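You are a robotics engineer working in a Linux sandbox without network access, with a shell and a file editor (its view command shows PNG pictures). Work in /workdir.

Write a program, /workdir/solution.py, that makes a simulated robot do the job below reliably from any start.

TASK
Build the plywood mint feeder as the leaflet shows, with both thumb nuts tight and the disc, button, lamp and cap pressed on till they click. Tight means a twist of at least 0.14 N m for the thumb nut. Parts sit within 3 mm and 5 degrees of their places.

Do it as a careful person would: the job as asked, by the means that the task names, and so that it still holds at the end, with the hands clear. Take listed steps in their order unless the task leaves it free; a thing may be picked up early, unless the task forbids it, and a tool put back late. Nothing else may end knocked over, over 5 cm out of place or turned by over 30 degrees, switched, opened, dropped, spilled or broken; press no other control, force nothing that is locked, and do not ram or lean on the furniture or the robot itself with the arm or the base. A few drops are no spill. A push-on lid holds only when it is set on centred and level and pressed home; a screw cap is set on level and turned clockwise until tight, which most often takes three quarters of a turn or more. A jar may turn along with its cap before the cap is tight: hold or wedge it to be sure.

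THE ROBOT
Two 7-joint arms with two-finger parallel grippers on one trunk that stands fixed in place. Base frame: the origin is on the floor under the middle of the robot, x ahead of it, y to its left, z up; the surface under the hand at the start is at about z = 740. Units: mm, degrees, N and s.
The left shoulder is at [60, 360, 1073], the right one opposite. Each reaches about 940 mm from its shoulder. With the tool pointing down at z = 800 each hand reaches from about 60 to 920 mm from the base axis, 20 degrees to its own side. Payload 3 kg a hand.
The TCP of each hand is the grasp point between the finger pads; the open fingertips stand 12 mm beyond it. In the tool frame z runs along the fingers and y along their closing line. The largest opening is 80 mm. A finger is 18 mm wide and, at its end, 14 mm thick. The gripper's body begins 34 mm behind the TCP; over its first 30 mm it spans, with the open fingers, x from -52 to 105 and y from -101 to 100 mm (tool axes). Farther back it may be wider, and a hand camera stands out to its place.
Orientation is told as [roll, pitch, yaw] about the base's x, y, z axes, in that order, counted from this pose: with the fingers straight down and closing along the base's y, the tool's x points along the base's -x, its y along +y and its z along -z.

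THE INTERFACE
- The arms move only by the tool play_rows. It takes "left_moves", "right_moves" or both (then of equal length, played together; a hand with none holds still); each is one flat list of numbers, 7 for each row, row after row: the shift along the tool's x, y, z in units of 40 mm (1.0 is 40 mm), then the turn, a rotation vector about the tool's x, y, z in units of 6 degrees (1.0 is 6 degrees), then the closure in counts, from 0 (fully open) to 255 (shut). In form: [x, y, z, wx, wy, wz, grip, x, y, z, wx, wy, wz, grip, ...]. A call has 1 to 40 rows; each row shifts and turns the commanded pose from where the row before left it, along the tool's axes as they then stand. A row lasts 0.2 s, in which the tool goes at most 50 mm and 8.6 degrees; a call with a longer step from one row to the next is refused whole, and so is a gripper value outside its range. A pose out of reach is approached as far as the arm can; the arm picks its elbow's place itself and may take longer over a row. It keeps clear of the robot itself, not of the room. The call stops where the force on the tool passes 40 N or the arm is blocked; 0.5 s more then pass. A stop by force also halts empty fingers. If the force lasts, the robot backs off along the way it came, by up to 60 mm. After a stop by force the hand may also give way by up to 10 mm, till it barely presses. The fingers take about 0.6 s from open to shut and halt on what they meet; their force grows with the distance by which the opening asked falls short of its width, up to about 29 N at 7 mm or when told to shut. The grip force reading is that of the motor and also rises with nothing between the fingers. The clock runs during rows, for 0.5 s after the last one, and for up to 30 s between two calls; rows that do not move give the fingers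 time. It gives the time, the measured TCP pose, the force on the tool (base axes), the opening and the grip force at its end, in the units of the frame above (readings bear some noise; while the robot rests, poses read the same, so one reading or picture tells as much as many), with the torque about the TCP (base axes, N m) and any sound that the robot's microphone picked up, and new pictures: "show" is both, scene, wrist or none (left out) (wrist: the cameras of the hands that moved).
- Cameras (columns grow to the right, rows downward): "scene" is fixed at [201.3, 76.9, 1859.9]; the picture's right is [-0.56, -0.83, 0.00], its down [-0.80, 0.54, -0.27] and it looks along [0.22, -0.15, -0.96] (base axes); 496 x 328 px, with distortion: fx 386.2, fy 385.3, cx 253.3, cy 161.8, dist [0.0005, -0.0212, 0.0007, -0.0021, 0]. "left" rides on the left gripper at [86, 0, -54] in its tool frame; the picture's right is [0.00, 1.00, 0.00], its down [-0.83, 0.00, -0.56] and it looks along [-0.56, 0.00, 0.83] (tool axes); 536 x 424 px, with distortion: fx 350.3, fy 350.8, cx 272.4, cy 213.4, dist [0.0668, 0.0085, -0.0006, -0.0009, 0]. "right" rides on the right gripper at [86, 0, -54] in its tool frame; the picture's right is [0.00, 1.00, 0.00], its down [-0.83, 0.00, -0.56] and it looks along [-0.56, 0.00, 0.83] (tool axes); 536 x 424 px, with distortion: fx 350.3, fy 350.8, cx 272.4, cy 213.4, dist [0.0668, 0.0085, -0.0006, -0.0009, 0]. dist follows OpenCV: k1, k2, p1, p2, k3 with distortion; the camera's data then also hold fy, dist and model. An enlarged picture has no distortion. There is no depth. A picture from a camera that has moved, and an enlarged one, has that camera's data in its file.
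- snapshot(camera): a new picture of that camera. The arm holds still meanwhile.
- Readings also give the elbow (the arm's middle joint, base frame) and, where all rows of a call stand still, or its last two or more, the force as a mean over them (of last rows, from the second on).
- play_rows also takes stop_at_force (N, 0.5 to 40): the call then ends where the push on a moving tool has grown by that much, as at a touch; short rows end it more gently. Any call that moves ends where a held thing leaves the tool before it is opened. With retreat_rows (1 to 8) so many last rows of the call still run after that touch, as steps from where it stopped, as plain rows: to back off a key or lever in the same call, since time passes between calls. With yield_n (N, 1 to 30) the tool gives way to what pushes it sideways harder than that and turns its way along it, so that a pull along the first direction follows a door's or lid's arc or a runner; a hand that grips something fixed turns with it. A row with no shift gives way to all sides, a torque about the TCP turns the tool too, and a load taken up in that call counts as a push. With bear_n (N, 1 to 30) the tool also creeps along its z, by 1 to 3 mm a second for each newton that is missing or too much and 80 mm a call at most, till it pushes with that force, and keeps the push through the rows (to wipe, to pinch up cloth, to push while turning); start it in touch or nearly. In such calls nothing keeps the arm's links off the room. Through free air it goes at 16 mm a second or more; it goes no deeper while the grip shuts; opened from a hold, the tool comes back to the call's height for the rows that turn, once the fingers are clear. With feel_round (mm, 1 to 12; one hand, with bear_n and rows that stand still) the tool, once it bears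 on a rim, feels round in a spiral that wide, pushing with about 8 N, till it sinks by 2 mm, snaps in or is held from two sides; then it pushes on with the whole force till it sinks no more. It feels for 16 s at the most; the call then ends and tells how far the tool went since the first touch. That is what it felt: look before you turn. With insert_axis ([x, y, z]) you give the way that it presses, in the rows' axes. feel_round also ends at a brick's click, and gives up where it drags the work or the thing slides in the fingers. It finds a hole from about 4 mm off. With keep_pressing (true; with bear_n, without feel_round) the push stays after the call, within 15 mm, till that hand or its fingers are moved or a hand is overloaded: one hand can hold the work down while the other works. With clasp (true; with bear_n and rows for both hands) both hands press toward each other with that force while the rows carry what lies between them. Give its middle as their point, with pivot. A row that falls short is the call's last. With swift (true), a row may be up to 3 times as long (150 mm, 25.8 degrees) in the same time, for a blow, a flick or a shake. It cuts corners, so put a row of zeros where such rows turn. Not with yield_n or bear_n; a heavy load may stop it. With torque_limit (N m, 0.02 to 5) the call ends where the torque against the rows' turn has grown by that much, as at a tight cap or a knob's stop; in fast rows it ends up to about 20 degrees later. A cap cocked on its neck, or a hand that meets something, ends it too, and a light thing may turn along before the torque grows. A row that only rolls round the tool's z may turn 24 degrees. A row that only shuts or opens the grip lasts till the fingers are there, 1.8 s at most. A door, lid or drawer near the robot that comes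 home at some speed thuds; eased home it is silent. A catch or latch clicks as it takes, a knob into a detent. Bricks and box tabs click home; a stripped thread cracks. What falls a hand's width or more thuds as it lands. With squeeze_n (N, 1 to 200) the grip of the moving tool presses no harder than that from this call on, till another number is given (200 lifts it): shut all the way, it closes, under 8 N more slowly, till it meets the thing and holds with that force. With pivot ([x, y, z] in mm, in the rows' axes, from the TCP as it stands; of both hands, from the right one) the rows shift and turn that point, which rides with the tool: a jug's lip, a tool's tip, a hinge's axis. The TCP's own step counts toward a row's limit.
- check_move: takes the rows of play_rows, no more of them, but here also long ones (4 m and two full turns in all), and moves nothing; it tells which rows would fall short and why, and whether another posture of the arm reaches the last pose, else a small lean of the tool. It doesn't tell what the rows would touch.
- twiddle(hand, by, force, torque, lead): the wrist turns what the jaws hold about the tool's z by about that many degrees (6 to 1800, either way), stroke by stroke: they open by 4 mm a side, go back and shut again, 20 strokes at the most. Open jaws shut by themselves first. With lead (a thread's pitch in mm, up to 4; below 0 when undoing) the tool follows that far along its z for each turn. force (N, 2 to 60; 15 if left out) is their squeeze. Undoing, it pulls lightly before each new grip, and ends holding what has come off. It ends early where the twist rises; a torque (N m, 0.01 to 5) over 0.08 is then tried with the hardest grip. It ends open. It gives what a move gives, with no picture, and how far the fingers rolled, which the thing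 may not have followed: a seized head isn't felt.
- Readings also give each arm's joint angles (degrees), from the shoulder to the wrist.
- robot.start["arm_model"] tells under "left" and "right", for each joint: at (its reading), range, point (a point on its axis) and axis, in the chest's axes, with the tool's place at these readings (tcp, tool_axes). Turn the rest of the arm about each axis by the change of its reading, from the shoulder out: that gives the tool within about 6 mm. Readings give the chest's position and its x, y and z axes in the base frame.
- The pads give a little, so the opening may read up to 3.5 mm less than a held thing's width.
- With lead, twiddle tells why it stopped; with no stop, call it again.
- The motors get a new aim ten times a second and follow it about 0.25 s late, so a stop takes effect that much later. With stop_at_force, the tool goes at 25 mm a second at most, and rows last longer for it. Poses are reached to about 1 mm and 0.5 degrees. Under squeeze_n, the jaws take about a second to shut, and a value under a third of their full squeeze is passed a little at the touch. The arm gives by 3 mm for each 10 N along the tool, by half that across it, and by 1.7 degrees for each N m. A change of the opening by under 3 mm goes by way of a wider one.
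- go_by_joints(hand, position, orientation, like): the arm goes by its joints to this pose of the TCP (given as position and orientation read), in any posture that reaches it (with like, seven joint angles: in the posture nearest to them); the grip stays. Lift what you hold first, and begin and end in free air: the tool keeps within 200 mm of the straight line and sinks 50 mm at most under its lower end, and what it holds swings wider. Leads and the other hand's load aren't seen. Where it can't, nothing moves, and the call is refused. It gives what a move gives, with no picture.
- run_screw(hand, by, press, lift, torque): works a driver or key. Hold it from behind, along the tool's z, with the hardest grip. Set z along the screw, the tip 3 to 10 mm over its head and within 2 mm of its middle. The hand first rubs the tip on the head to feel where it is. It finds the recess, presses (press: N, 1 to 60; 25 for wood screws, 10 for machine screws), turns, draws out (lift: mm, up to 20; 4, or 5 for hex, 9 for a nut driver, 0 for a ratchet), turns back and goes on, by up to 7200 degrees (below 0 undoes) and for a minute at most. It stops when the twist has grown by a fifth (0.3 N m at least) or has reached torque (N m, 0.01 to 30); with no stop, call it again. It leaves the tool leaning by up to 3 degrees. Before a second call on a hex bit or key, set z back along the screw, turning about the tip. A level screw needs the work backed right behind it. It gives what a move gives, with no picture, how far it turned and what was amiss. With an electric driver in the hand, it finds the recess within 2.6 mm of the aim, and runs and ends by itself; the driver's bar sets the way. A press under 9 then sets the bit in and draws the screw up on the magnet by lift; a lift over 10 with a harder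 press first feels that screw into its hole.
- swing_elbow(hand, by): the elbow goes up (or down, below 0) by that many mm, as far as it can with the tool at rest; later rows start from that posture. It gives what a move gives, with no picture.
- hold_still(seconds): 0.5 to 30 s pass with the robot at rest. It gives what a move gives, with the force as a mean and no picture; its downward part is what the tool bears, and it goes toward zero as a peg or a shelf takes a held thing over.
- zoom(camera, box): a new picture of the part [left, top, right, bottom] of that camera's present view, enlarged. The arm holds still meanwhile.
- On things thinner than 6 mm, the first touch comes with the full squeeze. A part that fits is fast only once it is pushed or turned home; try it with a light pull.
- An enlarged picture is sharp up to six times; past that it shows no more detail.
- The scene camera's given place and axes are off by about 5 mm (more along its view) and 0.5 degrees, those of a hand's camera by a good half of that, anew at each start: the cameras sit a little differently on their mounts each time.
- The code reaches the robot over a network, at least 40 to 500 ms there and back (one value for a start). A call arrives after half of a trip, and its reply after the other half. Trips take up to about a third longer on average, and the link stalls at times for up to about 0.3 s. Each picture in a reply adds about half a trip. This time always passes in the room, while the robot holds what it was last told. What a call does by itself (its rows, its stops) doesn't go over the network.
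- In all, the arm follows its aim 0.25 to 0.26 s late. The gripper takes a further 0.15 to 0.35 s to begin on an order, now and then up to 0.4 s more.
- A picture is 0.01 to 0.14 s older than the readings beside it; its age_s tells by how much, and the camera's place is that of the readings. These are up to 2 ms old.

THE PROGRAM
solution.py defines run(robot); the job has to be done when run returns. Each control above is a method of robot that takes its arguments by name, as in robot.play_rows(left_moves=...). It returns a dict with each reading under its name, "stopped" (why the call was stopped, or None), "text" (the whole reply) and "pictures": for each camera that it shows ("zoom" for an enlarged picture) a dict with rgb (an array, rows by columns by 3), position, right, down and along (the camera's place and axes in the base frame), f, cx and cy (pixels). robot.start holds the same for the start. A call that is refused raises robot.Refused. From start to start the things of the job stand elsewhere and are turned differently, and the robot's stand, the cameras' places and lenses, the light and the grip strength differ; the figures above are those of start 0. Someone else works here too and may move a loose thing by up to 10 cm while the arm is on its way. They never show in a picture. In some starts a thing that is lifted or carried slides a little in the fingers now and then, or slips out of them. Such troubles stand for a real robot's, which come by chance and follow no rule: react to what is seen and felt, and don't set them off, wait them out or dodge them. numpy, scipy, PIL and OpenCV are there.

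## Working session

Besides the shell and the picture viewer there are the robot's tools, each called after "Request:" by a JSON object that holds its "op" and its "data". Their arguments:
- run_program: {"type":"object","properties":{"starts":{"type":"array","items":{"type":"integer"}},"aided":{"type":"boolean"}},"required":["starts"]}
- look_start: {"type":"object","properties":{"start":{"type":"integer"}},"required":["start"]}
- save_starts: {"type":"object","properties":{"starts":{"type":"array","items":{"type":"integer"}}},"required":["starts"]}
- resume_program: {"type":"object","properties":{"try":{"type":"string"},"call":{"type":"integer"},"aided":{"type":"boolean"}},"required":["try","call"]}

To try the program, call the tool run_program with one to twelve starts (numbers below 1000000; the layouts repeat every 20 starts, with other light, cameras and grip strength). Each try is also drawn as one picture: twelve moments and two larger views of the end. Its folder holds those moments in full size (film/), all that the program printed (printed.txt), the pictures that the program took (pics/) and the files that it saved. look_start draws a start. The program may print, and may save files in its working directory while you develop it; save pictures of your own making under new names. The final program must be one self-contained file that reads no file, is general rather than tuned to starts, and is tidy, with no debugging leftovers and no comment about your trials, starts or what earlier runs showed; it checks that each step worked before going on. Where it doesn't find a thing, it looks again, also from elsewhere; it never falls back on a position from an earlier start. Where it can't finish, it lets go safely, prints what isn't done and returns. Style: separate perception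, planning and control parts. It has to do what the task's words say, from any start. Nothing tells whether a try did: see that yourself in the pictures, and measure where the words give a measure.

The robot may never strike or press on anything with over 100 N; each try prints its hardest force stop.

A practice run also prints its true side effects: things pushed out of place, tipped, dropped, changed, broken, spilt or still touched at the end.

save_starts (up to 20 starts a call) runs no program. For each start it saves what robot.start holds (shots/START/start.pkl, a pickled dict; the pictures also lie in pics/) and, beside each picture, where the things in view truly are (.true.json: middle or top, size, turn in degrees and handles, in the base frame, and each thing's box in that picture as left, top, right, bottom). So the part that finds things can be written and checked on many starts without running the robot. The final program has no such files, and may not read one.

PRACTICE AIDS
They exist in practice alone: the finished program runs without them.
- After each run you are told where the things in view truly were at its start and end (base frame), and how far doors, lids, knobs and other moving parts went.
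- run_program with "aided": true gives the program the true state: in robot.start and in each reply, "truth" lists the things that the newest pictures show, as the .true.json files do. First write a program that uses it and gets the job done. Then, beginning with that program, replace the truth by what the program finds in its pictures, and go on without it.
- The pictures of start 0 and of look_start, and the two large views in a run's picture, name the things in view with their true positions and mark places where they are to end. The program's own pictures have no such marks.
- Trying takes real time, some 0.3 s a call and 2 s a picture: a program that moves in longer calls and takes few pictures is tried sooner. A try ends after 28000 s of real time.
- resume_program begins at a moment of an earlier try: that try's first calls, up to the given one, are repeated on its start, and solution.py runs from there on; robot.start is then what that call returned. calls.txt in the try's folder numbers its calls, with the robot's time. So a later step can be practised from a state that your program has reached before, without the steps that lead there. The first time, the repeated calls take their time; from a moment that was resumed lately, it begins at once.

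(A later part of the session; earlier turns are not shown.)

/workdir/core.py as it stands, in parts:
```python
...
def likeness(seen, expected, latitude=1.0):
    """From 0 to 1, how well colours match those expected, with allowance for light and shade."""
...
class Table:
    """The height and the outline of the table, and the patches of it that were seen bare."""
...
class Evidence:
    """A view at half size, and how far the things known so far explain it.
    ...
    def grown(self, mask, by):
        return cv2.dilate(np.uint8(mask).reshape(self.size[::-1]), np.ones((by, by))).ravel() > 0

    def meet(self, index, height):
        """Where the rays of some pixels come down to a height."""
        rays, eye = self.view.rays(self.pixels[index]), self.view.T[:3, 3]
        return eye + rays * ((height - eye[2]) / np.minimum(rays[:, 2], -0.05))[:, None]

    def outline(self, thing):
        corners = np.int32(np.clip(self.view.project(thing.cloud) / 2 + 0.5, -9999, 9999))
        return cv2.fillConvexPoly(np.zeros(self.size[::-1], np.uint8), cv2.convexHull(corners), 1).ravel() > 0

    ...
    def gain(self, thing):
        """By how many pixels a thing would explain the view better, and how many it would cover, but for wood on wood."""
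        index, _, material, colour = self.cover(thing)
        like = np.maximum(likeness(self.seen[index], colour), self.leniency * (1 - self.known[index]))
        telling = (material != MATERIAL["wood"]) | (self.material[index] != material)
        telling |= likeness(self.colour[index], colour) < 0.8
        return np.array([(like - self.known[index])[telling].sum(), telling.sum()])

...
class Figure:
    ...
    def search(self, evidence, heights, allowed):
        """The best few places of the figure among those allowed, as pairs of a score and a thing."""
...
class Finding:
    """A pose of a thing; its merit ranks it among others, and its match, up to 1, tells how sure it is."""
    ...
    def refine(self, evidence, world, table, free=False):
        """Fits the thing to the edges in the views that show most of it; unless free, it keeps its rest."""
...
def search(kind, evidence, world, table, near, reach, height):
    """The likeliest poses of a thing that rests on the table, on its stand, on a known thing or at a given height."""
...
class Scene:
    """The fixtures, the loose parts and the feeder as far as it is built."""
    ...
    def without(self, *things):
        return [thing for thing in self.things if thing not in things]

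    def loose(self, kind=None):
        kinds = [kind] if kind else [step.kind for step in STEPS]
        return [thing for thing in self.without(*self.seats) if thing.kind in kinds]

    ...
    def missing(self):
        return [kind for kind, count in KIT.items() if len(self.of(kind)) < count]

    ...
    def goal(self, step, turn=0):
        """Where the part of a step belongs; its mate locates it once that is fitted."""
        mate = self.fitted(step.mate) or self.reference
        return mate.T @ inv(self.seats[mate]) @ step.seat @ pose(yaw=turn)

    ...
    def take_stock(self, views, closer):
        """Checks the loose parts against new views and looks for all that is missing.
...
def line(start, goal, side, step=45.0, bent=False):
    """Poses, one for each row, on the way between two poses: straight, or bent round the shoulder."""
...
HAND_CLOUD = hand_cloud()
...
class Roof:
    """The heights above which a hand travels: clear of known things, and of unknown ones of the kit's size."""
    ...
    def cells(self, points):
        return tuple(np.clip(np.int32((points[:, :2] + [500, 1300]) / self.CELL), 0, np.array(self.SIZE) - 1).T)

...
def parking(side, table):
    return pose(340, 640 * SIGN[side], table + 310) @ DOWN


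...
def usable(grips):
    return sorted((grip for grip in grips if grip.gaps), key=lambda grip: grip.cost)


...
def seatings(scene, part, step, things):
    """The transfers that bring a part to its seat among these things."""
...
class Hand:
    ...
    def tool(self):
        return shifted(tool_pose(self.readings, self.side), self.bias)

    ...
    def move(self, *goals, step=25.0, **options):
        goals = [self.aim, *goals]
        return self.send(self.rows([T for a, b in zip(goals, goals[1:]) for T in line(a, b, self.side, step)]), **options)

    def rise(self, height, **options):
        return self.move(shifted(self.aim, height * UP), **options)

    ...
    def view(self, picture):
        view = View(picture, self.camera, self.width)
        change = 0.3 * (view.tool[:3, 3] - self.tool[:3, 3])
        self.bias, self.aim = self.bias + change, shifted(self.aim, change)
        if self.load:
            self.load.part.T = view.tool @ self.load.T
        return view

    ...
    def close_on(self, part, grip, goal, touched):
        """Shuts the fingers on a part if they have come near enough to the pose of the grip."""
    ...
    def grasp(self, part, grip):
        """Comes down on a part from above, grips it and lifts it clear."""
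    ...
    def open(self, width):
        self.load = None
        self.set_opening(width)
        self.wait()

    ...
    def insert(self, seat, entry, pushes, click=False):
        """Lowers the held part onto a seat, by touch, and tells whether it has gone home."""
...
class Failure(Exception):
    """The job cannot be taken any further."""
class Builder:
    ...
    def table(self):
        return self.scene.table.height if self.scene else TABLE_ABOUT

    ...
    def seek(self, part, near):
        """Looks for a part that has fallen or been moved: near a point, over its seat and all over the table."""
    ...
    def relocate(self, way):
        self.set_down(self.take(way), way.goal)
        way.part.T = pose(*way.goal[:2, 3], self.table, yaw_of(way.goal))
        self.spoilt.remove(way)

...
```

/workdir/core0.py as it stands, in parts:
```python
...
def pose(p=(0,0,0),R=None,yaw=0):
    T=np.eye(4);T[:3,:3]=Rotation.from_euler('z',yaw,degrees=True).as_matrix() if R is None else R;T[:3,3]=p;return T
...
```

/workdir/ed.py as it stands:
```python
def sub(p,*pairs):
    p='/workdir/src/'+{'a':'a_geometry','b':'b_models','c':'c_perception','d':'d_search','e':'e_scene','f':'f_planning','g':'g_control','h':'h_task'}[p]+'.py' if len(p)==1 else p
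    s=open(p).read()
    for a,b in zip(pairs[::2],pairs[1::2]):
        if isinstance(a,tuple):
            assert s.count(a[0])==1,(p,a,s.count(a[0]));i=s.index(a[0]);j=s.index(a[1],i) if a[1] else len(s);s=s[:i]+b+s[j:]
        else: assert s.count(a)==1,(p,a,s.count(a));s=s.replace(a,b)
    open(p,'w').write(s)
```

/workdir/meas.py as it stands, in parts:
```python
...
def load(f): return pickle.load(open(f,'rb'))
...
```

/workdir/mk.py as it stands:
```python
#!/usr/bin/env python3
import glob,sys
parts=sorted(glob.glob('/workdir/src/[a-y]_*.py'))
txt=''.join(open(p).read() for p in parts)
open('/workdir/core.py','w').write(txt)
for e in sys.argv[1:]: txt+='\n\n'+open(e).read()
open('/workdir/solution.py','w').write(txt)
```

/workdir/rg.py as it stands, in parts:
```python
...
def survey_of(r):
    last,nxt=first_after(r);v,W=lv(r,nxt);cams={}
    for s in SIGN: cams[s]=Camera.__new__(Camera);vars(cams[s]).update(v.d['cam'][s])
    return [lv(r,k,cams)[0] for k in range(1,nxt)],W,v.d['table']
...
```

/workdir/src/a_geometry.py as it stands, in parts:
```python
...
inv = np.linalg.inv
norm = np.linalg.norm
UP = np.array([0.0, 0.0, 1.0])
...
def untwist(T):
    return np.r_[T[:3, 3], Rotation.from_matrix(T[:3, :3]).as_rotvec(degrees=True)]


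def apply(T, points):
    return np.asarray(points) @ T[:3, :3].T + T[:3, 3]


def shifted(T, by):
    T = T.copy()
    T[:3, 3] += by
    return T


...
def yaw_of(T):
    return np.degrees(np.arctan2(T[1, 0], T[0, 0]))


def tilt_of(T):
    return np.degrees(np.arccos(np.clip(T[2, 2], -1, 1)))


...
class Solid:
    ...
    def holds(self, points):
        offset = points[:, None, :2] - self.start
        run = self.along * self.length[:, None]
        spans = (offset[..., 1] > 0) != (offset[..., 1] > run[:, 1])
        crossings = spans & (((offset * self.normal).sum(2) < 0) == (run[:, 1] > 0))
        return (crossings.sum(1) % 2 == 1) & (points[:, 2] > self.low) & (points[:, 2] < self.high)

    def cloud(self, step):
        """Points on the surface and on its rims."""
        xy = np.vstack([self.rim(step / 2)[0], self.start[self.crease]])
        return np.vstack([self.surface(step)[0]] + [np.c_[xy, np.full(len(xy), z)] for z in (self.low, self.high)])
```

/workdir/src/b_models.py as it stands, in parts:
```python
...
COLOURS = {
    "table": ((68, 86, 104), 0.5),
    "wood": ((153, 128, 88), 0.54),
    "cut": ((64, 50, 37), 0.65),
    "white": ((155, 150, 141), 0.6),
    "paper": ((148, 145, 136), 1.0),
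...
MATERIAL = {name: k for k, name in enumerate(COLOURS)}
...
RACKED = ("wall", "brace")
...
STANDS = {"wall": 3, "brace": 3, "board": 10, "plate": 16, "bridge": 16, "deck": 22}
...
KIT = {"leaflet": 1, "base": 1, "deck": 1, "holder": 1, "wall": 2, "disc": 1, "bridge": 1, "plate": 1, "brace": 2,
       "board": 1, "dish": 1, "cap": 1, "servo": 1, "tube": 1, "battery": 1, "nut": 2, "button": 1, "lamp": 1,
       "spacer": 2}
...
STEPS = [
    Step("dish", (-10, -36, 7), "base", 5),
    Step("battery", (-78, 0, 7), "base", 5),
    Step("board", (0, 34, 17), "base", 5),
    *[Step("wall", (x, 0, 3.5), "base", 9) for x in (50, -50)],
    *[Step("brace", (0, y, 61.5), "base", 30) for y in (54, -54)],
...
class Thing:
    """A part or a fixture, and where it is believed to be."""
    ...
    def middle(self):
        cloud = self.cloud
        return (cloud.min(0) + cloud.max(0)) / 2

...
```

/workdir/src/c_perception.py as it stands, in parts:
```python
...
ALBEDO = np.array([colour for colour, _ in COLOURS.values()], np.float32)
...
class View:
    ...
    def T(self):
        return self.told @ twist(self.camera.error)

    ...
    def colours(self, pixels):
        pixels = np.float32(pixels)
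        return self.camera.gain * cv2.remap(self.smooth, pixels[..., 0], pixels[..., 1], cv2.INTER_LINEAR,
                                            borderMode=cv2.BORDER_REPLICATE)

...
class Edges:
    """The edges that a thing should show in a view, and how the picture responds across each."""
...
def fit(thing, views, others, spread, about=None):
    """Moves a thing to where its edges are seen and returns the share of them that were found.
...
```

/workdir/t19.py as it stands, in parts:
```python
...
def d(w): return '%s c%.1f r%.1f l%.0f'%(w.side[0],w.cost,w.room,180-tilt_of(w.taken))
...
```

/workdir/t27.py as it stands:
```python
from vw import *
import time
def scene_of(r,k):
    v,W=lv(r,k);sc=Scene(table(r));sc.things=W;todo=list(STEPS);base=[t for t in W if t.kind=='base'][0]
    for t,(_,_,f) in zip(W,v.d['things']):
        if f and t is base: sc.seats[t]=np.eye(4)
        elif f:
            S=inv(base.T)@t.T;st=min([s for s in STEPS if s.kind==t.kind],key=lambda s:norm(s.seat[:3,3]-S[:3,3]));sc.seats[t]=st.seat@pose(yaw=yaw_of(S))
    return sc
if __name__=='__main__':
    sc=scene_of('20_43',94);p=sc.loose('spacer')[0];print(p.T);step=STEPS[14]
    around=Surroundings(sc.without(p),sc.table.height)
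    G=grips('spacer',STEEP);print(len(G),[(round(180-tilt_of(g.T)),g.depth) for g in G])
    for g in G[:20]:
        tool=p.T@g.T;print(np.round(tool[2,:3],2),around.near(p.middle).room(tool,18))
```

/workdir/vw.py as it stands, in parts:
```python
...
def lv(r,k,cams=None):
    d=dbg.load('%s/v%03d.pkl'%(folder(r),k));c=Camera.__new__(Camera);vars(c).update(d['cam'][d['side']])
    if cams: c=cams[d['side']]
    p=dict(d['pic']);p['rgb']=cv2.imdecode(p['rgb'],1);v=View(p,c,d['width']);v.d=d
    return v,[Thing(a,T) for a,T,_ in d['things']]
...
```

View /workdir/v/a.png

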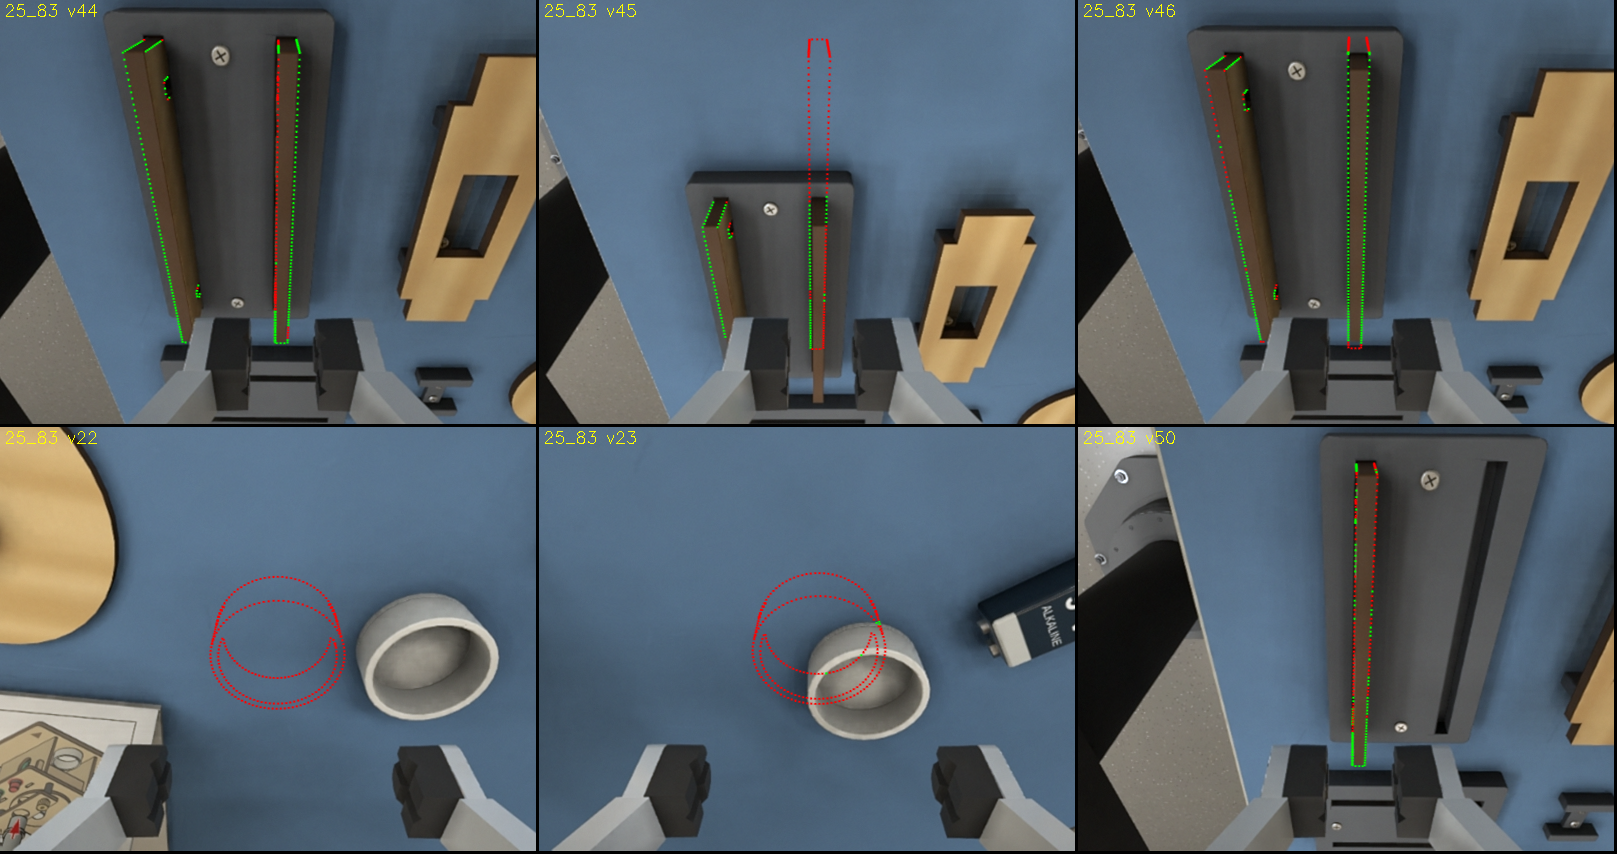

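```bash
cd /workdir && cat > t44.py <<'E'
from t27 import *
sc=scene_of('25_83',44);v,_=lv('25_83',44)
p=min(sc.loose('brace'),key=lambda t:abs(t.T[0,3]-432));world=sc.without(p);E=[Evidence(v,world,sc.table)]
f=Finding(Thing('brace',p.T)).refine(E,world,sc.table);print(f.thing.T[:3,3],yaw_of(f.thing.T),f.edges,f.match,f.merit,f.gain)
for sp in ((1,1,0,0,0,.6),(2,2,0,0,0,1),(3,3,0,0,0,3)):
    t=Thing('brace',p.T);print(sp,fit(t,[v],world,sp),t.T[:3,3],yaw_of(t.T))
e=Edges(v,p,world,1.0);print(len(e.points),e.weight.mean(),np.unique(e.materials,axis=0,return_counts=True))
for mats in np.unique(e.materials,axis=0):
    m=(e.materials==mats).all(1);print([list(COLOURS)[k] for k in mats],m.sum(),e.weight[m].mean().round(2),e.response[m].mean(0)[e.half-10:e.half+11].round(2))
print(v.colours(np.array([[[290,150],[260,150],[315,150]]])),ALBEDO[[MATERIAL['cut'],MATERIAL['rack']]])
E
python3 t44.py
```

```text
[431.3 257.2 743. ] 90.11804534677974 0.4829198989197649 0.4829198989197649 7.73287470623338 861.2607812247763
(1, 1, 0, 0, 0, 0.6) 0.5118687745525526 [431.13 256.05 743.  ] 90.25767232335781
(2, 2, 0, 0, 0, 1) 0.5142157507132538 [431.17 256.17 743.  ] 90.2480149584257
(3, 3, 0, 0, 0, 3) 0.5210717720065765 [431.46 256.23 743.  ] 89.95887331667127
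206 0.6127983845140496 (array([[0, 2],
       [2, 0],
       [2, 8],
       [8, 2]]), array([13, 18, 95, 80]))
['table', 'cut'] 13 0.91 [0.   0.01 0.04 0.07 0.13 0.2  0.27 0.33 0.37 0.38 0.34 0.3  0.23 0.17 0.12 0.07 0.05 0.03 0.02 0.01 0.01]
['cut', 'table'] 18 0.91 [0.02 0.03 0.06 0.1  0.14 0.19 0.25 0.3  0.34 0.36 0.36 0.34 0.3  0.25 0.2  0.14 0.1  0.06 0.04 0.02 0.01]
['cut', 'rack'] 95 0.56 [0.02 0.03 0.05 0.06 0.1  0.14 0.2  0.27 0.33 0.36 0.36 0.32 0.28 0.23 0.19 0.16 0.13 0.11 0.08 0.06 0.04]
['rack', 'cut'] 80 0.56 [ 0.21  0.31  0.41  0.47  0.49  0.45  0.38  0.31  0.25  0.21  0.18  0.14  0.09  0.04  0.   -0.01 -0.02 -0.01 -0.01 -0.   -0.  ]
[[[60.84 47.03 35.68]
  [50.67 51.01 51.49]
  [40.79 39.87 37.42]]] [[64. 50. 37.]
 [48. 47. 47.]]
```

```bash
cd /workdir && cat > t45.py <<'E'
from rg import *
V,W,h=survey_of('25_51');tb=Table(V[:12],h);print(tb.sides.round(2))
Wk=[t for t in W if t.kind!='spacer']
E=[Evidence(v,Wk,tb) for v in V[:12]+V[12:20][1::4]]
for f in search('spacer',E,Wk,tb,np.zeros(2),np.inf,None)[:9]:
    a='%s t%.0f s%.1f'%(f.thing.middle.round(),tilt_of(f.thing.T),f.merit);f.refine(E,Wk,tb);g,c=sum(e.gain(f.thing) for e in E)
    print('  ',a,'->',f.thing.middle.round(),'merit %.1f edges %.2f match %.2f gain %.0f/%.0f'%(f.merit,f.edges,f.match,g,c))
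for near in ((220,-247),(690,-416)):
    f=Finding(Thing('spacer',pose(*near,h))).refine(E,Wk,tb);print('  true',f.thing.middle.round(),'merit %.1f edges %.2f match %.2f'%(f.merit,f.edges,f.match),[tuple(e.gain(f.thing).round()) for e in E if e.gain(f.thing)[1]],tb.holds(f.thing.T[None,:3,3]))
ims=[]
for k in (7,9,11,2):
    e=E[k];a=np.uint8(np.clip(e.seen*1.5,0,255)).reshape(*e.size[::-1],3);b=np.uint8(e.known*255*e.usable).reshape(e.size[::-1])
    ims+= [cv2.resize(a,None,fx=2,fy=2,interpolation=0),cv2.resize(np.dstack([b,b,np.where(e.usable.reshape(b.shape),b,120).astype(np.uint8)]),None,fx=2,fy=2,interpolation=0)]
cv2.imwrite('v/a.png',np.vstack([np.hstack(ims[:2]),np.hstack(ims[2:4])])[...,::-1])
E
python3 t45.py
```

```text
[[  -1.     -0.    221.55]
 [   1.     -0.01 -989.53]
 [   1.     -0.   -990.  ]
 [  -0.     -1.   -690.  ]
 [   0.18   -0.98 -826.92]
 [  -1.      0.    220.  ]
 [  -1.      0.06  196.64]
 [  -0.      1.   -510.  ]
 [  -0.08    1.   -486.26]]
   [ 314. -258.  746.] t90 s3.7 -> [ 314. -262.  746.] merit 0.1 edges 0.09 match 0.09 gain 66/199
   [ 315. -258.  746.] t90 s3.1 -> [ 316. -262.  746.] merit 0.2 edges 0.17 match 0.17 gain 66/202
   [ 691. -417.  753.] t0 s2.9 -> [ 691. -417.  753.] merit 3.3 edges 0.98 match 0.98 gain 33/98
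   [ 309. -261.  753.] t0 s2.3 -> [ 309. -261.  753.] merit 0.1 edges 0.08 match 0.07 gain 31/118
   [303. -56. 746.] t90 s0.5 -> [295. -55. 746.] merit 0.1 edges 0.15 match 0.10 gain 21/165
   [293. -48. 746.] t90 s0.4 -> [286. -53. 746.] merit 0.0 edges 0.00 match 0.00 gain 3/25
  true [ 220. -247.  753.] merit 0.4 edges 0.67 match 0.39 [(np.float64(2.0), np.float64(8.0)), (np.float64(1.0), np.float64(7.0)), (np.float64(1.0), np.float64(7.0))] [False]
  true [ 691. -417.  753.] merit 3.6 edges 0.99 match 0.99 [(np.float64(14.0), np.float64(44.0)), (np.float64(21.0), np.float64(54.0))] [ True]
```

View /workdir/v/a.png

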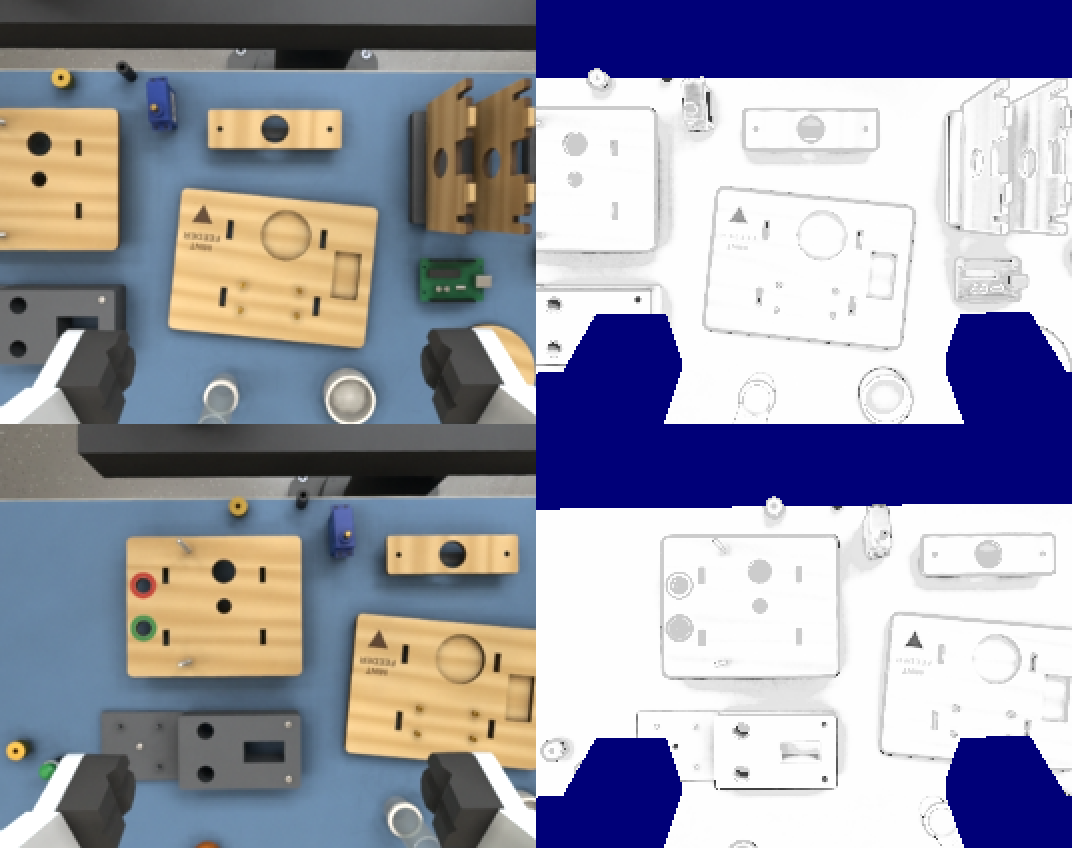

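```bash
cd /workdir && python3 - <<'E'
import re,glob,collections
D=collections.defaultdict(list)
for f in sorted(glob.glob('runs/02[245]_start*/log.txt')):
    L=open(f).read();L=L[L.index('= calibrate'):L.index('> carry_out')]
    seq=[]
    for m in re.finditer(r'= find\(([\w ]+),.*Finding [\w ]+\(([-\d.]+) ([-\d.]+) ([-\d.]+) y\S+ t(\S+)\) match ([\d.]+)',L):
        D[m.group(1)].append(float(m.group(6)))
        if float(m.group(6))<.72 and m.group(1) not in('leaflet','holder','board riser'): seq.append('%s(%.0f,%.0f,%.0f t%.0f) %s'%(m.group(1),*map(float,m.group(2,3,4,5)),m.group(6)))
    print(f[5:16],'; '.join(seq))
E
python3 - <<'E'
import sys;sys.path.insert(0,'/workdir')
from t19 import *
import json
for n in range(20):
    P={}
    for f in glob.glob('/workdir/shots/%d/pics/*.true.json'%n)+glob.glob('/workdir/shots/%d/pics/*.true.json'%(n+20)):
        J=json.load(open(f));J=J if isinstance(J,list) else J.get('things',J)
        for o in J:
            if 'centre' in o: P[(o['name'],round(o['centre'][0]/5),round(o['centre'][1]/5))]=o['centre']
    x0=[c[0] for k,c in P.items() if k[0]=='side wall']
    if x0: print(n,[(k[0],c[0]-(x0[0]-110)) for k,c in P.items() if c[0]-(x0[0]-110)<45],end=' | ')
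E
```

```text
022_start60 servo(455,-451,740 t0) 0.65; button(632,-434,740 t0) 0.36; button(632,-434,740 t0) 0.57; lamp(282,-176,740 t0) 0.57
022_start63 wall(420,74,743 t0) 0.68; nut(460,-507,740 t0) 0.70; button(540,-512,740 t0) 0.60; lamp(686,-396,740 t0) 0.42; lamp(686,-396,740 t0) 0.62; spacer(654,-214,740 t0) 0.67; spacer(353,-481,740 t0) 0.68
022_start70 brace(532,305,743 t0) 0.58; brace(488,305,743 t0) 0.34; brace(488,305,743 t0) 0.49; board(646,156,750 t0) 0.65; servo(775,-387,740 t0) 0.55; battery(763,316,740 t0) 0.70; nut(775,-234,740 t0) 0.52; button(702,-454,740 t0) 0.47; button(702,-454,740 t0) 0.56; lamp(752,-100,740 t0) 0.51; spacer(635,-204,740 t0) 0.69
022_start73 wall(420,74,742 t0) 0.71; plate(510,255,755 t0) 0.71; board(536,108,749 t0) 0.70; nut(607,-529,739 t0) 0.70; button(716,-386,739 t0) 0.45; button(716,-386,739 t0) 0.58; lamp(579,-222,739 t0) 0.61; spacer(802,-405,739 t0) 0.70; spacer(547,-521,739 t0) 0.61
024_start42 bridge(483,-40,756 t0) 0.62; brace(533,306,743 t0) 0.56; brace(488,305,743 t0) 0.48; brace(488,305,743 t0) 0.47; button(802,-320,740 t0) 0.62
024_start46 cap(458,-268,740 t0) 0.62; nut(487,-208,740 t0) 0.61; button(614,-168,740 t0) 0.64; lamp(593,-346,748 t85) 0.62
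024_start49 brace(432,355,742 t0) 0.67; battery(711,367,739 t0) 0.61; button(384,-99,739 t0) 0.67
024_start54 brace(532,406,744 t0) 0.50; brace(532,406,744 t0) 0.48; brace(532,406,744 t0) 0.50; cap(0,0,0 t0) 0.00; button(652,-388,741 t0) 0.56; cap(0,0,0 t0) 0.00
024_start55 battery(592,443,740 t0) 0.70; spacer(334,46,747 t90) 0.30
024_start56 nut(536,-278,741 t0) 0.67; button(682,-219,741 t0) 0.62
024_start57 brace(482,456,741 t0) 0.48; brace(482,456,741 t0) 0.52
024_start59 nut(602,-329,748 t0) 0.58; button(675,-134,740 t0) 0.67
025_start48 brace(338,253,743 t0) 0.71; cap(442,-427,740 t0) 0.56; button(636,-435,740 t0) 0.48; button(636,-434,740 t0) 0.60
025_start49 wall(420,225,743 t0) 0.69; brace(432,355,743 t0) 0.68; brace(388,361,743 t0) 0.62; battery(710,367,740 t0) 0.62; button(385,-99,740 t0) 0.60
025_start51 brace(288,255,743 t0) 0.60; nut(228,-316,740 t0) 0.67; button(564,-524,740 t0) 0.71; spacer(285,-80,746 t90) 0.52; spacer(409,251,742 t0) 0.21
025_start57 brace(482,456,743 t0) 0.48; brace(482,456,743 t0) 0.52; board(507,-86,740 t0) 0.00; battery(657,444,740 t0) 0.70
025_start80 button(632,-434,740 t0) 0.56
025_start83 wall(420,76,743 t0) 0.66; button(540,-511,740 t0) 0.70; spacer(384,-73,746 t90) 0.39
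025_start87 brace(288,354,743 t0) 0.53
025_start90 wall(520,175,743 t0) 0.71; brace(532,305,743 t0) 0.47; brace(532,305,743 t0) 0.48; brace(488,305,743 t0) 0.47; brace(488,305,743 t0) 0.49; battery(764,315,740 t0) 0.66; button(703,-454,740 t0) 0.67
0 [('spacer', 29.0)] | 1 [('spacer', 29.0)] | 2 [] | 3 [('spacer', 43.0)] | 4 [] | 5 [] | 6 [] | 7 [('servo', 21.0)] | 8 [('spacer', 28.0)] | 9 [] | 10 [] | 11 [('spacer', 10.0)] | 12 [] | 13 [] | 14 [] | 15 [('spacer', 31.0)] | 16 [] | 17 [] | 18 [] | 19 [] | 
```

```bash
cd /workdir && python3 - <<'E'
from ed import sub
sub('d','''        self.sides = ConvexHull(self.cells[labels == np.bincount(labels[labels > 0]).argmax()][:, :2]).equations
''','''        largest = labels == np.bincount(labels[labels > 0]).argmax()
        self.sides = ConvexHull(self.cells[largest][:, :2]).equations - [0, 0, 1.5 * self.CELL]
''',
'''        self.usable = (table.holds(self.meet(everywhere, table.height)) | (owner >= 0))
        self.usable &= ~self.grown(self.material == MATERIAL["hand"], 7)
        self.excused = self.material == MATERIAL["paper"]
        for k, thing in enumerate(things):
            if thing.kind in STANDS:
                self.excused |= self.outline(thing) & (owner != k)
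        seen = (view.smooth[::2, ::2] * view.camera.gain).reshape(-1, 3)
        self.seen = seen / np.float32(np.median((seen.sum(1) / self.colour.sum(1))[self.usable]) if self.usable.any() else 1)
''','''        self.usable = ~self.grown(self.material == MATERIAL["hand"], 7)
        beyond = ~table.holds(self.meet(everywhere, table.height), 3) & (owner < 0)
        self.excused = np.select([beyond, self.material == MATERIAL["paper"]], [self.BEYOND, self.BLURRED])
        for k, thing in enumerate(things):
            if thing.kind in STANDS:
                self.excused[self.outline(thing) & (owner != k)] = self.THROUGH
        seen = (view.smooth[::2, ::2] * view.camera.gain).reshape(-1, 3)
        light = (seen.sum(1) / self.colour.sum(1))[self.usable & ~beyond]
        self.seen = seen / np.float32(np.median(light) if len(light) else 1)
''',
'''    def __init__(self, view, things, table, leniency=0.0):
''','''    # How far a pixel of any colour counts as explained: beyond the table, on print or a rim, and through a hole.
    BEYOND, BLURRED, THROUGH = 0.6, 0.8, 0.93

    def __init__(self, view, things, table, leniency=0.0):
''',
'''        """Rims, which blur, and print, and what shows through holes are not held against the models."""
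''','''        """Rates from 0 to 1 how well the models account for the colours of some pixels."""
''',
'''        doubtful = (abs(beside - colour).sum(2) > 60).any(0) | self.excused[index]
''','''        doubtful = (abs(beside - colour).sum(2) > 60).any(0)
''',
'''        self.known[index] = np.max([likeness(seen, colour, latitude), shadow, 0.25 + 0.55 * doubtful], axis=0)
''','''        excused = np.maximum(self.excused[index], np.where(doubtful, self.BLURRED, 0.25))
        self.known[index] = np.max([likeness(seen, colour, latitude), shadow, excused], axis=0)
''',
'''        self.excused |= outline & (thing.kind in STANDS)
''','''        self.excused[outline & (thing.kind in STANDS)] = self.THROUGH
''',
'''        self.excused[index] = material == MATERIAL["paper"]
''','''        self.excused[index] = self.BLURRED * (material == MATERIAL["paper"])
''',
'''        heights = np.r_[np.repeat(levels, 1 + len(tops) // 6), list(tops)]
''','''        heights = levels if k == 0 and kind in RACKED else np.r_[np.repeat(levels, 1 + len(tops) // 6), list(tops)]
''')
E
python3 mk.py dev.py; python3 t45.py
```

```text
[[  -1.     -0.    214.05]
 [   1.     -0.01 -997.03]
 [   1.     -0.   -997.5 ]
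 [  -0.     -1.   -697.5 ]
 [   0.18   -0.98 -834.42]
 [  -1.      0.    212.5 ]
 [  -1.      0.06  189.14]
 [  -0.      1.   -517.5 ]
 [  -0.08    1.   -493.76]]
   [ 315. -258.  746.] t90 s3.6 -> [ 314. -261.  746.] merit 0.1 edges 0.10 match 0.10 gain 63/204
   [ 313. -259.  746.] t90 s3.1 -> [ 314. -262.  746.] merit 0.1 edges 0.11 match 0.11 gain 63/191
   [ 220. -247.  753.] t0 s2.8 -> [ 220. -247.  753.] merit 1.6 edges 0.68 match 0.57 gain 42/205
   [ 691. -417.  753.] t0 s2.5 -> [ 691. -417.  753.] merit 3.3 edges 0.97 match 0.97 gain 32/99
   [302. -58. 746.] t90 s0.5 -> [294. -58. 746.] merit 0.0 edges 0.08 match 0.06 gain 19/124
  true [ 220. -247.  753.] merit 1.6 edges 0.67 match 0.56 [(np.float64(15.0), np.float64(66.0)), (np.float64(11.0), np.float64(58.0)), (np.float64(16.0), np.float64(80.0))] [ True]
  true [ 691. -417.  753.] merit 3.6 edges 0.99 match 0.99 [(np.float64(14.0), np.float64(44.0)), (np.float64(21.0), np.float64(54.0))] [ True]
```

```bash
cd /workdir && python3 - <<'E'
from ed import sub
sub('d','''        for _ in range(14):
            least = 0.3 * max((score for score, _ in found), default=0)
            if scores.max() <= least or sum(score > least for score, _ in found) == 5:
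''','''        wanted = 8 if self.radius < 20 else 5
        for _ in range(9 + wanted):
            least = 0.3 * max((score for score, _ in found), default=0)
            if scores.max() <= least or sum(score > least for score, _ in found) >= wanted:
''','''    short = [finding for finding in found if finding.merit >= 0.5 * found[0].merit]
    short = short[:3 if found[0].thing.radius > 50 else 6]
''','''    share, count = (0.5, 3) if found[0].thing.radius > 50 else (0.4, 8)
    short = [finding for finding in found if finding.merit >= share * found[0].merit][:count]
''')
sub('f',('class Roof:','def parking('),'''class Roof:
    """The heights above which a hand travels.

    An empty hand keeps clear of unknown things of the kit's size as well.  Once all the loose things are known,
    a load is carried lower, with a wide berth round each of them.
    """

    CELL = 10.0
    SIZE = (200, 260)

    def __init__(self, things, table, loose=None):
        self.known = self.relief(things, table, 2)
        self.high = np.maximum(self.known, table + 90) + 20
        self.low = self.high if loose is None else np.maximum(self.known, self.relief(loose, table + 15, 6)) + 20

    def cells(self, points):
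        return tuple(np.clip(np.int32((points[:, :2] + [500, 1300]) / self.CELL), 0, np.array(self.SIZE) - 1).T)

    def relief(self, things, floor, berth):
        """For each cell, the top of the highest of these things within a berth of so many cells."""
        tops = np.full(self.SIZE, floor, np.float32)
        for thing in things:
            np.maximum.at(tops, self.cells(thing.cloud), thing.cloud[:, 2])
        return cv2.dilate(tops, np.ones((2 * berth + 1, 2 * berth + 1)))

    def lift(self, tool, load=()):
        """By how much a hand with these points of a load would have to rise to be clear."""
        points = apply(tool, np.vstack([HAND_CLOUD, *load]))
        return ((self.low if load else self.high)[self.cells(points)] - points[:, 2]).max()

    def skims(self, tool, load=()):
        """Whether a hand with these points of a load is close to a known thing."""
        points = apply(tool, np.vstack([HAND_CLOUD, *load]))
        return (self.known[self.cells(points)] + 5 > points[:, 2]).any()

    def flight(self, start, goal, side, load=()):
        """Poses, one for each row, on a way up, round the shoulder above everything, and down."""
        if norm((goal - start)[:2, 3]) < 10 and norm(untwist(inv(start) @ goal)[3:]) < 6:
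            return line(start, goal, side)
        across = [start, *line(start, goal, side, 35 if load else 45, bent=True)]
        straight = np.array([T[2, 3] for T in across])
        needed = straight + [self.lift(T, load) for T in across]
        heights = np.maximum(straight, needed.max())
        if load:
            needed[[0, -1]] = np.maximum(needed, straight)[[0, -1]]
            rows = np.arange(len(across))
            slopes = needed - 30 * np.maximum(abs(rows - rows[:, None]) - 1, 0)
            heights = np.maximum(slopes.max(1), straight.min())
        across = [shifted(T, rise * UP) for T, rise in zip(across, heights - straight)]
        return line(start, across[0], side) + across[1:] + line(across[-1], goal, side)


''')
sub('h','''        held = [hand.load.part for hand in self.hands.values() if hand.load]
        return Roof(self.scene.without(*held) if self.scene else [], self.table)
''','''        if not self.scene:
            return Roof([], self.table)
        things = self.scene.without(*(hand.load.part for hand in self.hands.values() if hand.load))
        loose = [part for part in self.scene.loose() if part in things and not (part.kind in RACKED and part.upright)]
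        return Roof(things, self.table, None if self.scene.missing() else loose)
''','''                if way:
                    return self.relocate(way)
        raise Failure(f"no grip brings the {step.kind} to its place")
''','''                if way:
                    return self.relocate(way)
        if self.puzzled:
            raise Failure(f"no grip brings the {step.kind} to its place")
        for part in parts:
            self.seek(part, part.middle)
        self.puzzled = True
''','''        self.within_reach = set()

''','''        self.within_reach = set()
        self.puzzled = False

''','''        """Stands a part up, or moves what is in its way, or moves it to where another grip is possible."""
''','''        """Stands a part up, or moves what is in its way, or moves it to where another grip is possible.

        If none of these can be done, it takes one more look at the part before it gives up.
        """
''','''        self.spoilt.append(way)
        try:
            hand.grasp(part, way.grip)
''','''        self.spoilt.append(way)
        self.puzzled = False
        try:
            hand.grasp(part, way.grip)
''')
sub('g','''                touched = self.rise(goal[2, 3] - self.tool[2, 3], step=2, stop_at_force=5)
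        self.close_on(part, grip, goal, touched)
''','''                touched = self.rise(goal[2, 3] - self.tool[2, 3], step=2, stop_at_force=5)
        self.close_on(part, grip, goal, touched)
''','''            raise (Obstruction if touched else Setback)(f"the fingers do not get to the {part.kind}")
        self.closure = 255
''','''            raise (Obstruction if touched else Setback)(f"the fingers do not get to the {part.kind}")
        if touched:
            self.move(self.aim @ pose(z=-0.7))
            off = apply(inv(goal), self.tool[:3, 3]) * [1, 0, 1]
        self.closure = 255
''')
E
sed -n 1,400p src/a_geometry.py | head -40; python3 mk.py dev.py; cat > t46.py <<'E'
from t27 import *
for r,k,kind,si in (('25_57',58,'wall',3),('25_49',27,'battery',1),('25_49',31,'board',2),('25_80',70,'nut',16),('25_80',70,'cap',19),('25_80',60,'button',10),('25_80',45,'brace',6)):
    sc=scene_of(r,k);step=STEPS[si]
    ways=sorted([w for p in sc.loose(kind) for w in seatings(sc,p,step,sc.things)],key=lambda w:w.cost)
    if not ways: print(r,kind,'none');continue
    w=ways[0];things=sc.without(w.part);loose=[p for p in sc.loose() if p in things and not(p.kind in RACKED and p.upright)]
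    load=[apply(inv(w.grip.T),w.part.shape)];a=shifted(w.taken,30*UP);b=shifted(w.goal@w.grip.T,max(55,step.entry+20)*UP)
    for R in (Roof(things,740.,loose),Roof(things,740.)):
        P=R.flight(a,b,w.side,load);print(kind,len(P),'maxstep %.0f'%max(norm(x[:3,3]-y[:3,3]) for x,y in zip([a]+P,P)),[round(apply(T,load[0])[:,2].min()-740) for T in P])
E
python3 t46.py
```

```text
"""Builds the plywood mint feeder of the leaflet with a two-armed robot.

The file has five parts: geometry, models of the parts, perception, planning and control,
followed by the steps of the leaflet.  Units are mm, degrees and N.  A pose is a 4 x 4 matrix.
"""
import contextlib
import functools
import itertools

import cv2
import numpy as np
from scipy.optimize import least_squares
from scipy.spatial import ConvexHull, cKDTree
from scipy.spatial.transform import Rotation

# ======================================================================================
# Geometry
# ======================================================================================

inv = np.linalg.inv
norm = np.linalg.norm
UP = np.array([0.0, 0.0, 1.0])


def pose(x=0.0, y=0.0, z=0.0, yaw=0.0, pitch=0.0, roll=0.0):
    T = np.eye(4)
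    T[:3, :3] = Rotation.from_euler("xyz", [roll, pitch, yaw], degrees=True).as_matrix()
    T[:3, 3] = x, y, z
    return T


def frame(origin, axes):
    T = np.eye(4)
    T[:3, :3] = Rotation.from_matrix(axes).as_matrix()
    T[:3, 3] = origin
    return T


def twist(v):
    """The pose made of a shift and a rotation vector."""
wall 30 maxstep 32 [48, 63, 63, 63, 63, 63, 63, 47, 42, 47, 47, 47, 47, 47, 47, 47, 47, 49, 66, 96, 96, 96, 105, 105, 105, 105, 105, 95, 69, 58]
wall 31 maxstep 43 [50, 93, 110, 110, 110, 110, 110, 110, 110, 110, 110, 110, 110, 110, 110, 110, 110, 110, 110, 110, 110, 110, 110, 110, 110, 110, 110, 110, 98, 70, 58]
battery 14 maxstep 32 [35, 35, 37, 37, 37, 40, 42, 44, 50, 50, 50, 62, 62, 62]
battery 18 maxstep 44 [48, 92, 110, 110, 110, 110, 110, 110, 110, 110, 110, 110, 110, 110, 110, 99, 72, 62]
board 10 maxstep 40 [47, 47, 47, 47, 66, 92, 92, 92, 82, 72]
board 13 maxstep 40 [56, 96, 112, 112, 112, 112, 112, 112, 112, 112, 103, 81, 72]
nut 20 maxstep 43 [47, 88, 105, 105, 105, 105, 105, 105, 105, 105, 86, 95, 125, 132, 154, 157, 157, 184, 184, 184]
nut 20 maxstep 44 [48, 92, 110, 110, 110, 110, 110, 110, 110, 110, 110, 110, 125, 132, 154, 157, 157, 184, 184, 184]
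cap 18 maxstep 42 [35, 35, 36, 37, 37, 57, 87, 117, 117, 118, 126, 156, 156, 176, 206, 236, 236, 236]
cap 20 maxstep 44 [48, 92, 110, 110, 110, 110, 110, 110, 110, 117, 117, 118, 126, 156, 156, 176, 206, 236, 236, 236]
25_80 button none
brace 7 maxstep 41 [146, 146, 118, 118, 118, 118, 116]
brace 7 maxstep 41 [146, 146, 118, 118, 118, 118, 116]
```

```bash
cd /workdir && python3 - <<'E'
import json,glob
for d in ('18','38'):
  for f in glob.glob('shots/%s/pics/*.true.json'%d):
    J=json.load(open(f));J=J if isinstance(J,list) else J.get('things',J)
    print(f,[(o['name'],o.get('centre'),o.get('size')) for o in J if 'spacer' in o['name'] or 'lamp' in o['name']])
E
ls -d runs/*start18 runs/*start38 runs/*start58 2>/dev/null; (python3 rg.py 25_51 25_83 24_55 24_54 25_48 > o1.txt 2>&1 &); python3 rg.py 24_46 25_49 22_70 24_59 24_42 > o2.txt 2>&1; cat o1.txt o2.txt
```

```text
shots/18/pics/000_scene.true.json [('spacer', [599.0, -156.0, 752.0], [13.0, 13.0, 25.0]), ('spacer', [513.0, -301.0, 752.0], [13.0, 13.0, 25.0])]
shots/18/pics/000_right.true.json [('spacer', [599.0, -156.0, 752.0], [13.0, 13.0, 25.0]), ('spacer', [513.0, -301.0, 752.0], [13.0, 13.0, 25.0])]
shots/18/pics/000_left.true.json [('spacer', [599.0, -156.0, 752.0], [13.0, 13.0, 25.0]), ('spacer', [513.0, -301.0, 752.0], [13.0, 13.0, 25.0])]
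runs/008_start38
25_51 28s - [] riser err [-0.  0.] y0 (board off [-0.  0.]) q0.00; spacer e4 a180 q0.48
25_83 28s  [] riser err [1. 0.] y-0 (board off [17. 20.]) q0.93
24_55 28s  [] riser err [ 0. -0.] y0 (board off [ 0. -0.]) q0.00
24_54 28s -- ['leaflet', 'cap'] brace e0 a1 q0.43; riser err [-0. -0.] y0 (board off [-0. -0.]) q0.00
25_48 30s + [] riser err [1. 0.] y0 (board off [-179.  -76.]) q0.69
24_46 31s - ['lamp'] riser err [ 4. -6.] y8 (board off [ 4. -6.]) q0.00
25_49 28s  [] brace e7 a0 q0.66; riser err [-4. -6.] y3 (board off [-4. -6.]) q0.00
22_70 27s + [] brace e0 a0 q0.48; riser err [5. 7.] y-7 (board off [5. 7.]) q0.00
24_59 28s  [] riser err [ 0. -1.] y0 (board off [ 0. -1.]) q0.00; nut e3 a0 q0.69
24_42 31s + ['leaflet'] brace e0 a0 q0.47; riser err [-0.  1.] y0 (board off [177. 125.]) q0.92
```

```bash
cd /workdir && python3 - <<'E'
from ed import sub
sub('d','''        self.excused[index] = self.BLURRED * (material == MATERIAL["paper"])
''','''        if thing.kind in KIT:
            self.excused[index] = self.BLURRED * (material == MATERIAL["paper"])
''')
E
python3 mk.py dev.py; cat > t47.py <<'E'
from rg import *
r,kind=sys.argv[1:3]
V,W,h=survey_of(r);S=Scene(Table(V[:12],h));f0=core.find;s0=core.search
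def spy(k,E,Wk,tb,*a):
    x=f0(k,E,Wk,tb,*a)
    if k==kind:
        for f in s0(k,E,Wk,tb,np.zeros(2),np.inf,None)[:10]:
            a='%s t%.0f y%.0f s%.1f'%(f.thing.middle.round(),tilt_of(f.thing.T),yaw_of(f.thing.T),f.merit);f.refine(E,Wk,tb);g,c=sum(e.gain(f.thing) for e in E)
            print('  ',a,'->',f.thing.middle.round(),'y%.0f merit %.1f edges %.2f match %.2f gain %.0f/%.0f'%(yaw_of(f.thing.T),f.merit,f.edges,f.match,g,c))
        print('=>',x.thing.middle.round(),yaw_of(x.thing.T),x.match,[(t.middle.round(),round(yaw_of(t.T))) for t in W if t.kind==k])
    return x
core.find=spy;S.take_stock(V[:12]+V[12:20][1::4],lambda p:[])
E
python3 t47.py 24_46 lamp > o1.txt & python3 t47.py 25_51 spacer > o2.txt; wait; cat o1.txt o2.txt
```

```text
   [ 608. -350.  750.] t85 y70 s5.2 -> [ 608. -351.  750.] y70 merit 2.3 edges 0.56 match 0.56 gain 159/443
   [ 341. -215.  750.] t85 y-84 s2.2 -> [ 341. -215.  750.] y-84 merit 0.0 edges 0.00 match 0.00 gain 45/125
   [ 367. -219.  750.] t85 y38 s1.9 -> [ 367. -218.  750.] y38 merit 0.1 edges 0.12 match 0.12 gain 40/113
   [ 368. -211.  750.] t85 y75 s1.6 -> [ 368. -212.  750.] y74 merit 0.1 edges 0.10 match 0.09 gain 43/141
   [344.   3. 750.] t85 y-82 s1.1 -> [344.   3. 750.] y-82 merit 0.0 edges 0.00 match 0.00 gain 51/412
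   [348. -11. 750.] t85 y-101 s1.0 -> [348. -12. 750.] y-100 merit 0.0 edges 0.01 match 0.01 gain 57/567
=> [ 608. -351.  750.] 70.2159271250551 0.5591120420845797 [(array([ 608., -351.,  750.]), 72)]
   [ 317. -263.  753.] t0 y-80 s4.1 -> [ 317. -263.  753.] y-80 merit 0.0 edges 0.00 match 0.00 gain 47/101
   [ 315. -256.  746.] t90 y-90 s3.2 -> [ 315. -260.  746.] y-87 merit 0.1 edges 0.06 match 0.06 gain 62/223
   [ 314. -257.  746.] t90 y90 s2.9 -> [ 314. -261.  746.] y85 merit 0.1 edges 0.07 match 0.07 gain 59/203
   [ 220. -247.  753.] t0 y-98 s2.8 -> [ 220. -247.  753.] y-99 merit 1.7 edges 0.67 match 0.58 gain 45/204
   [ 691. -417.  753.] t0 y-134 s2.4 -> [ 691. -417.  753.] y-135 merit 3.4 edges 0.98 match 0.98 gain 33/98
   [304. -56. 746.] t90 y1 s0.9 -> [294. -55. 746.] y-15 merit 0.0 edges 0.10 match 0.07 gain 17/135
   [304. -55. 746.] t90 y-179 s0.7 -> [304. -55. 746.] y-179 merit 0.0 edges 0.03 match 0.01 gain 37/918
   [296. -50. 746.] t90 y115 s0.6 -> [286. -52. 746.] y117 merit 0.0 edges 0.00 match 0.00 gain 3/23
   [ 294. -129.  746.] t90 y46 s0.2 -> [ 293. -130.  746.] y45 merit 0.0 edges 0.05 match 0.02 gain 8/96
=> [ 691. -417.  753.] -134.75438481120153 0.9750667215102186 [(array([285., -93., 746.]), -1), (array([ 691., -417.,  753.]), -8)]
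   [ 315. -263.  753.] t0 y-90 s4.1 -> [ 315. -263.  753.] y-90 merit 0.0 edges 0.00 match 0.00 gain 48/102
   [ 315. -257.  746.] t90 y-89 s3.2 -> [ 315. -261.  746.] y-84 merit 0.1 edges 0.11 match 0.11 gain 62/217
   [ 316. -257.  746.] t90 y89 s2.8 -> [ 315. -261.  746.] y84 merit 0.1 edges 0.05 match 0.05 gain 57/200
   [ 221. -247.  753.] t0 y-10 s2.7 -> [ 220. -247.  753.] y-10 merit 1.8 edges 0.68 match 0.59 gain 45/204
   [295. -48. 746.] t90 y106 s1.0 -> [286. -50. 746.] y106 merit 0.0 edges 0.00 match 0.00 gain 3/29
   [298. -65. 746.] t90 y120 s0.8 -> [298. -66. 746.] y119 merit 0.0 edges 0.05 match 0.03 gain 30/466
   [304. -54. 746.] t90 y-1 s0.7 -> [294. -53. 746.] y-15 merit 0.1 edges 0.15 match 0.11 gain 21/128
   [304. -55. 746.] t90 y180 s0.5 -> [309. -55. 746.] y173 merit -0.0 edges 0.04 match 0.00 gain -6/1099
=> [ 220. -247.  753.] -9.872601783674414 0.5920318915242802 [(array([285., -93., 746.]), -1), (array([ 691., -417.,  753.]), -8)]
```

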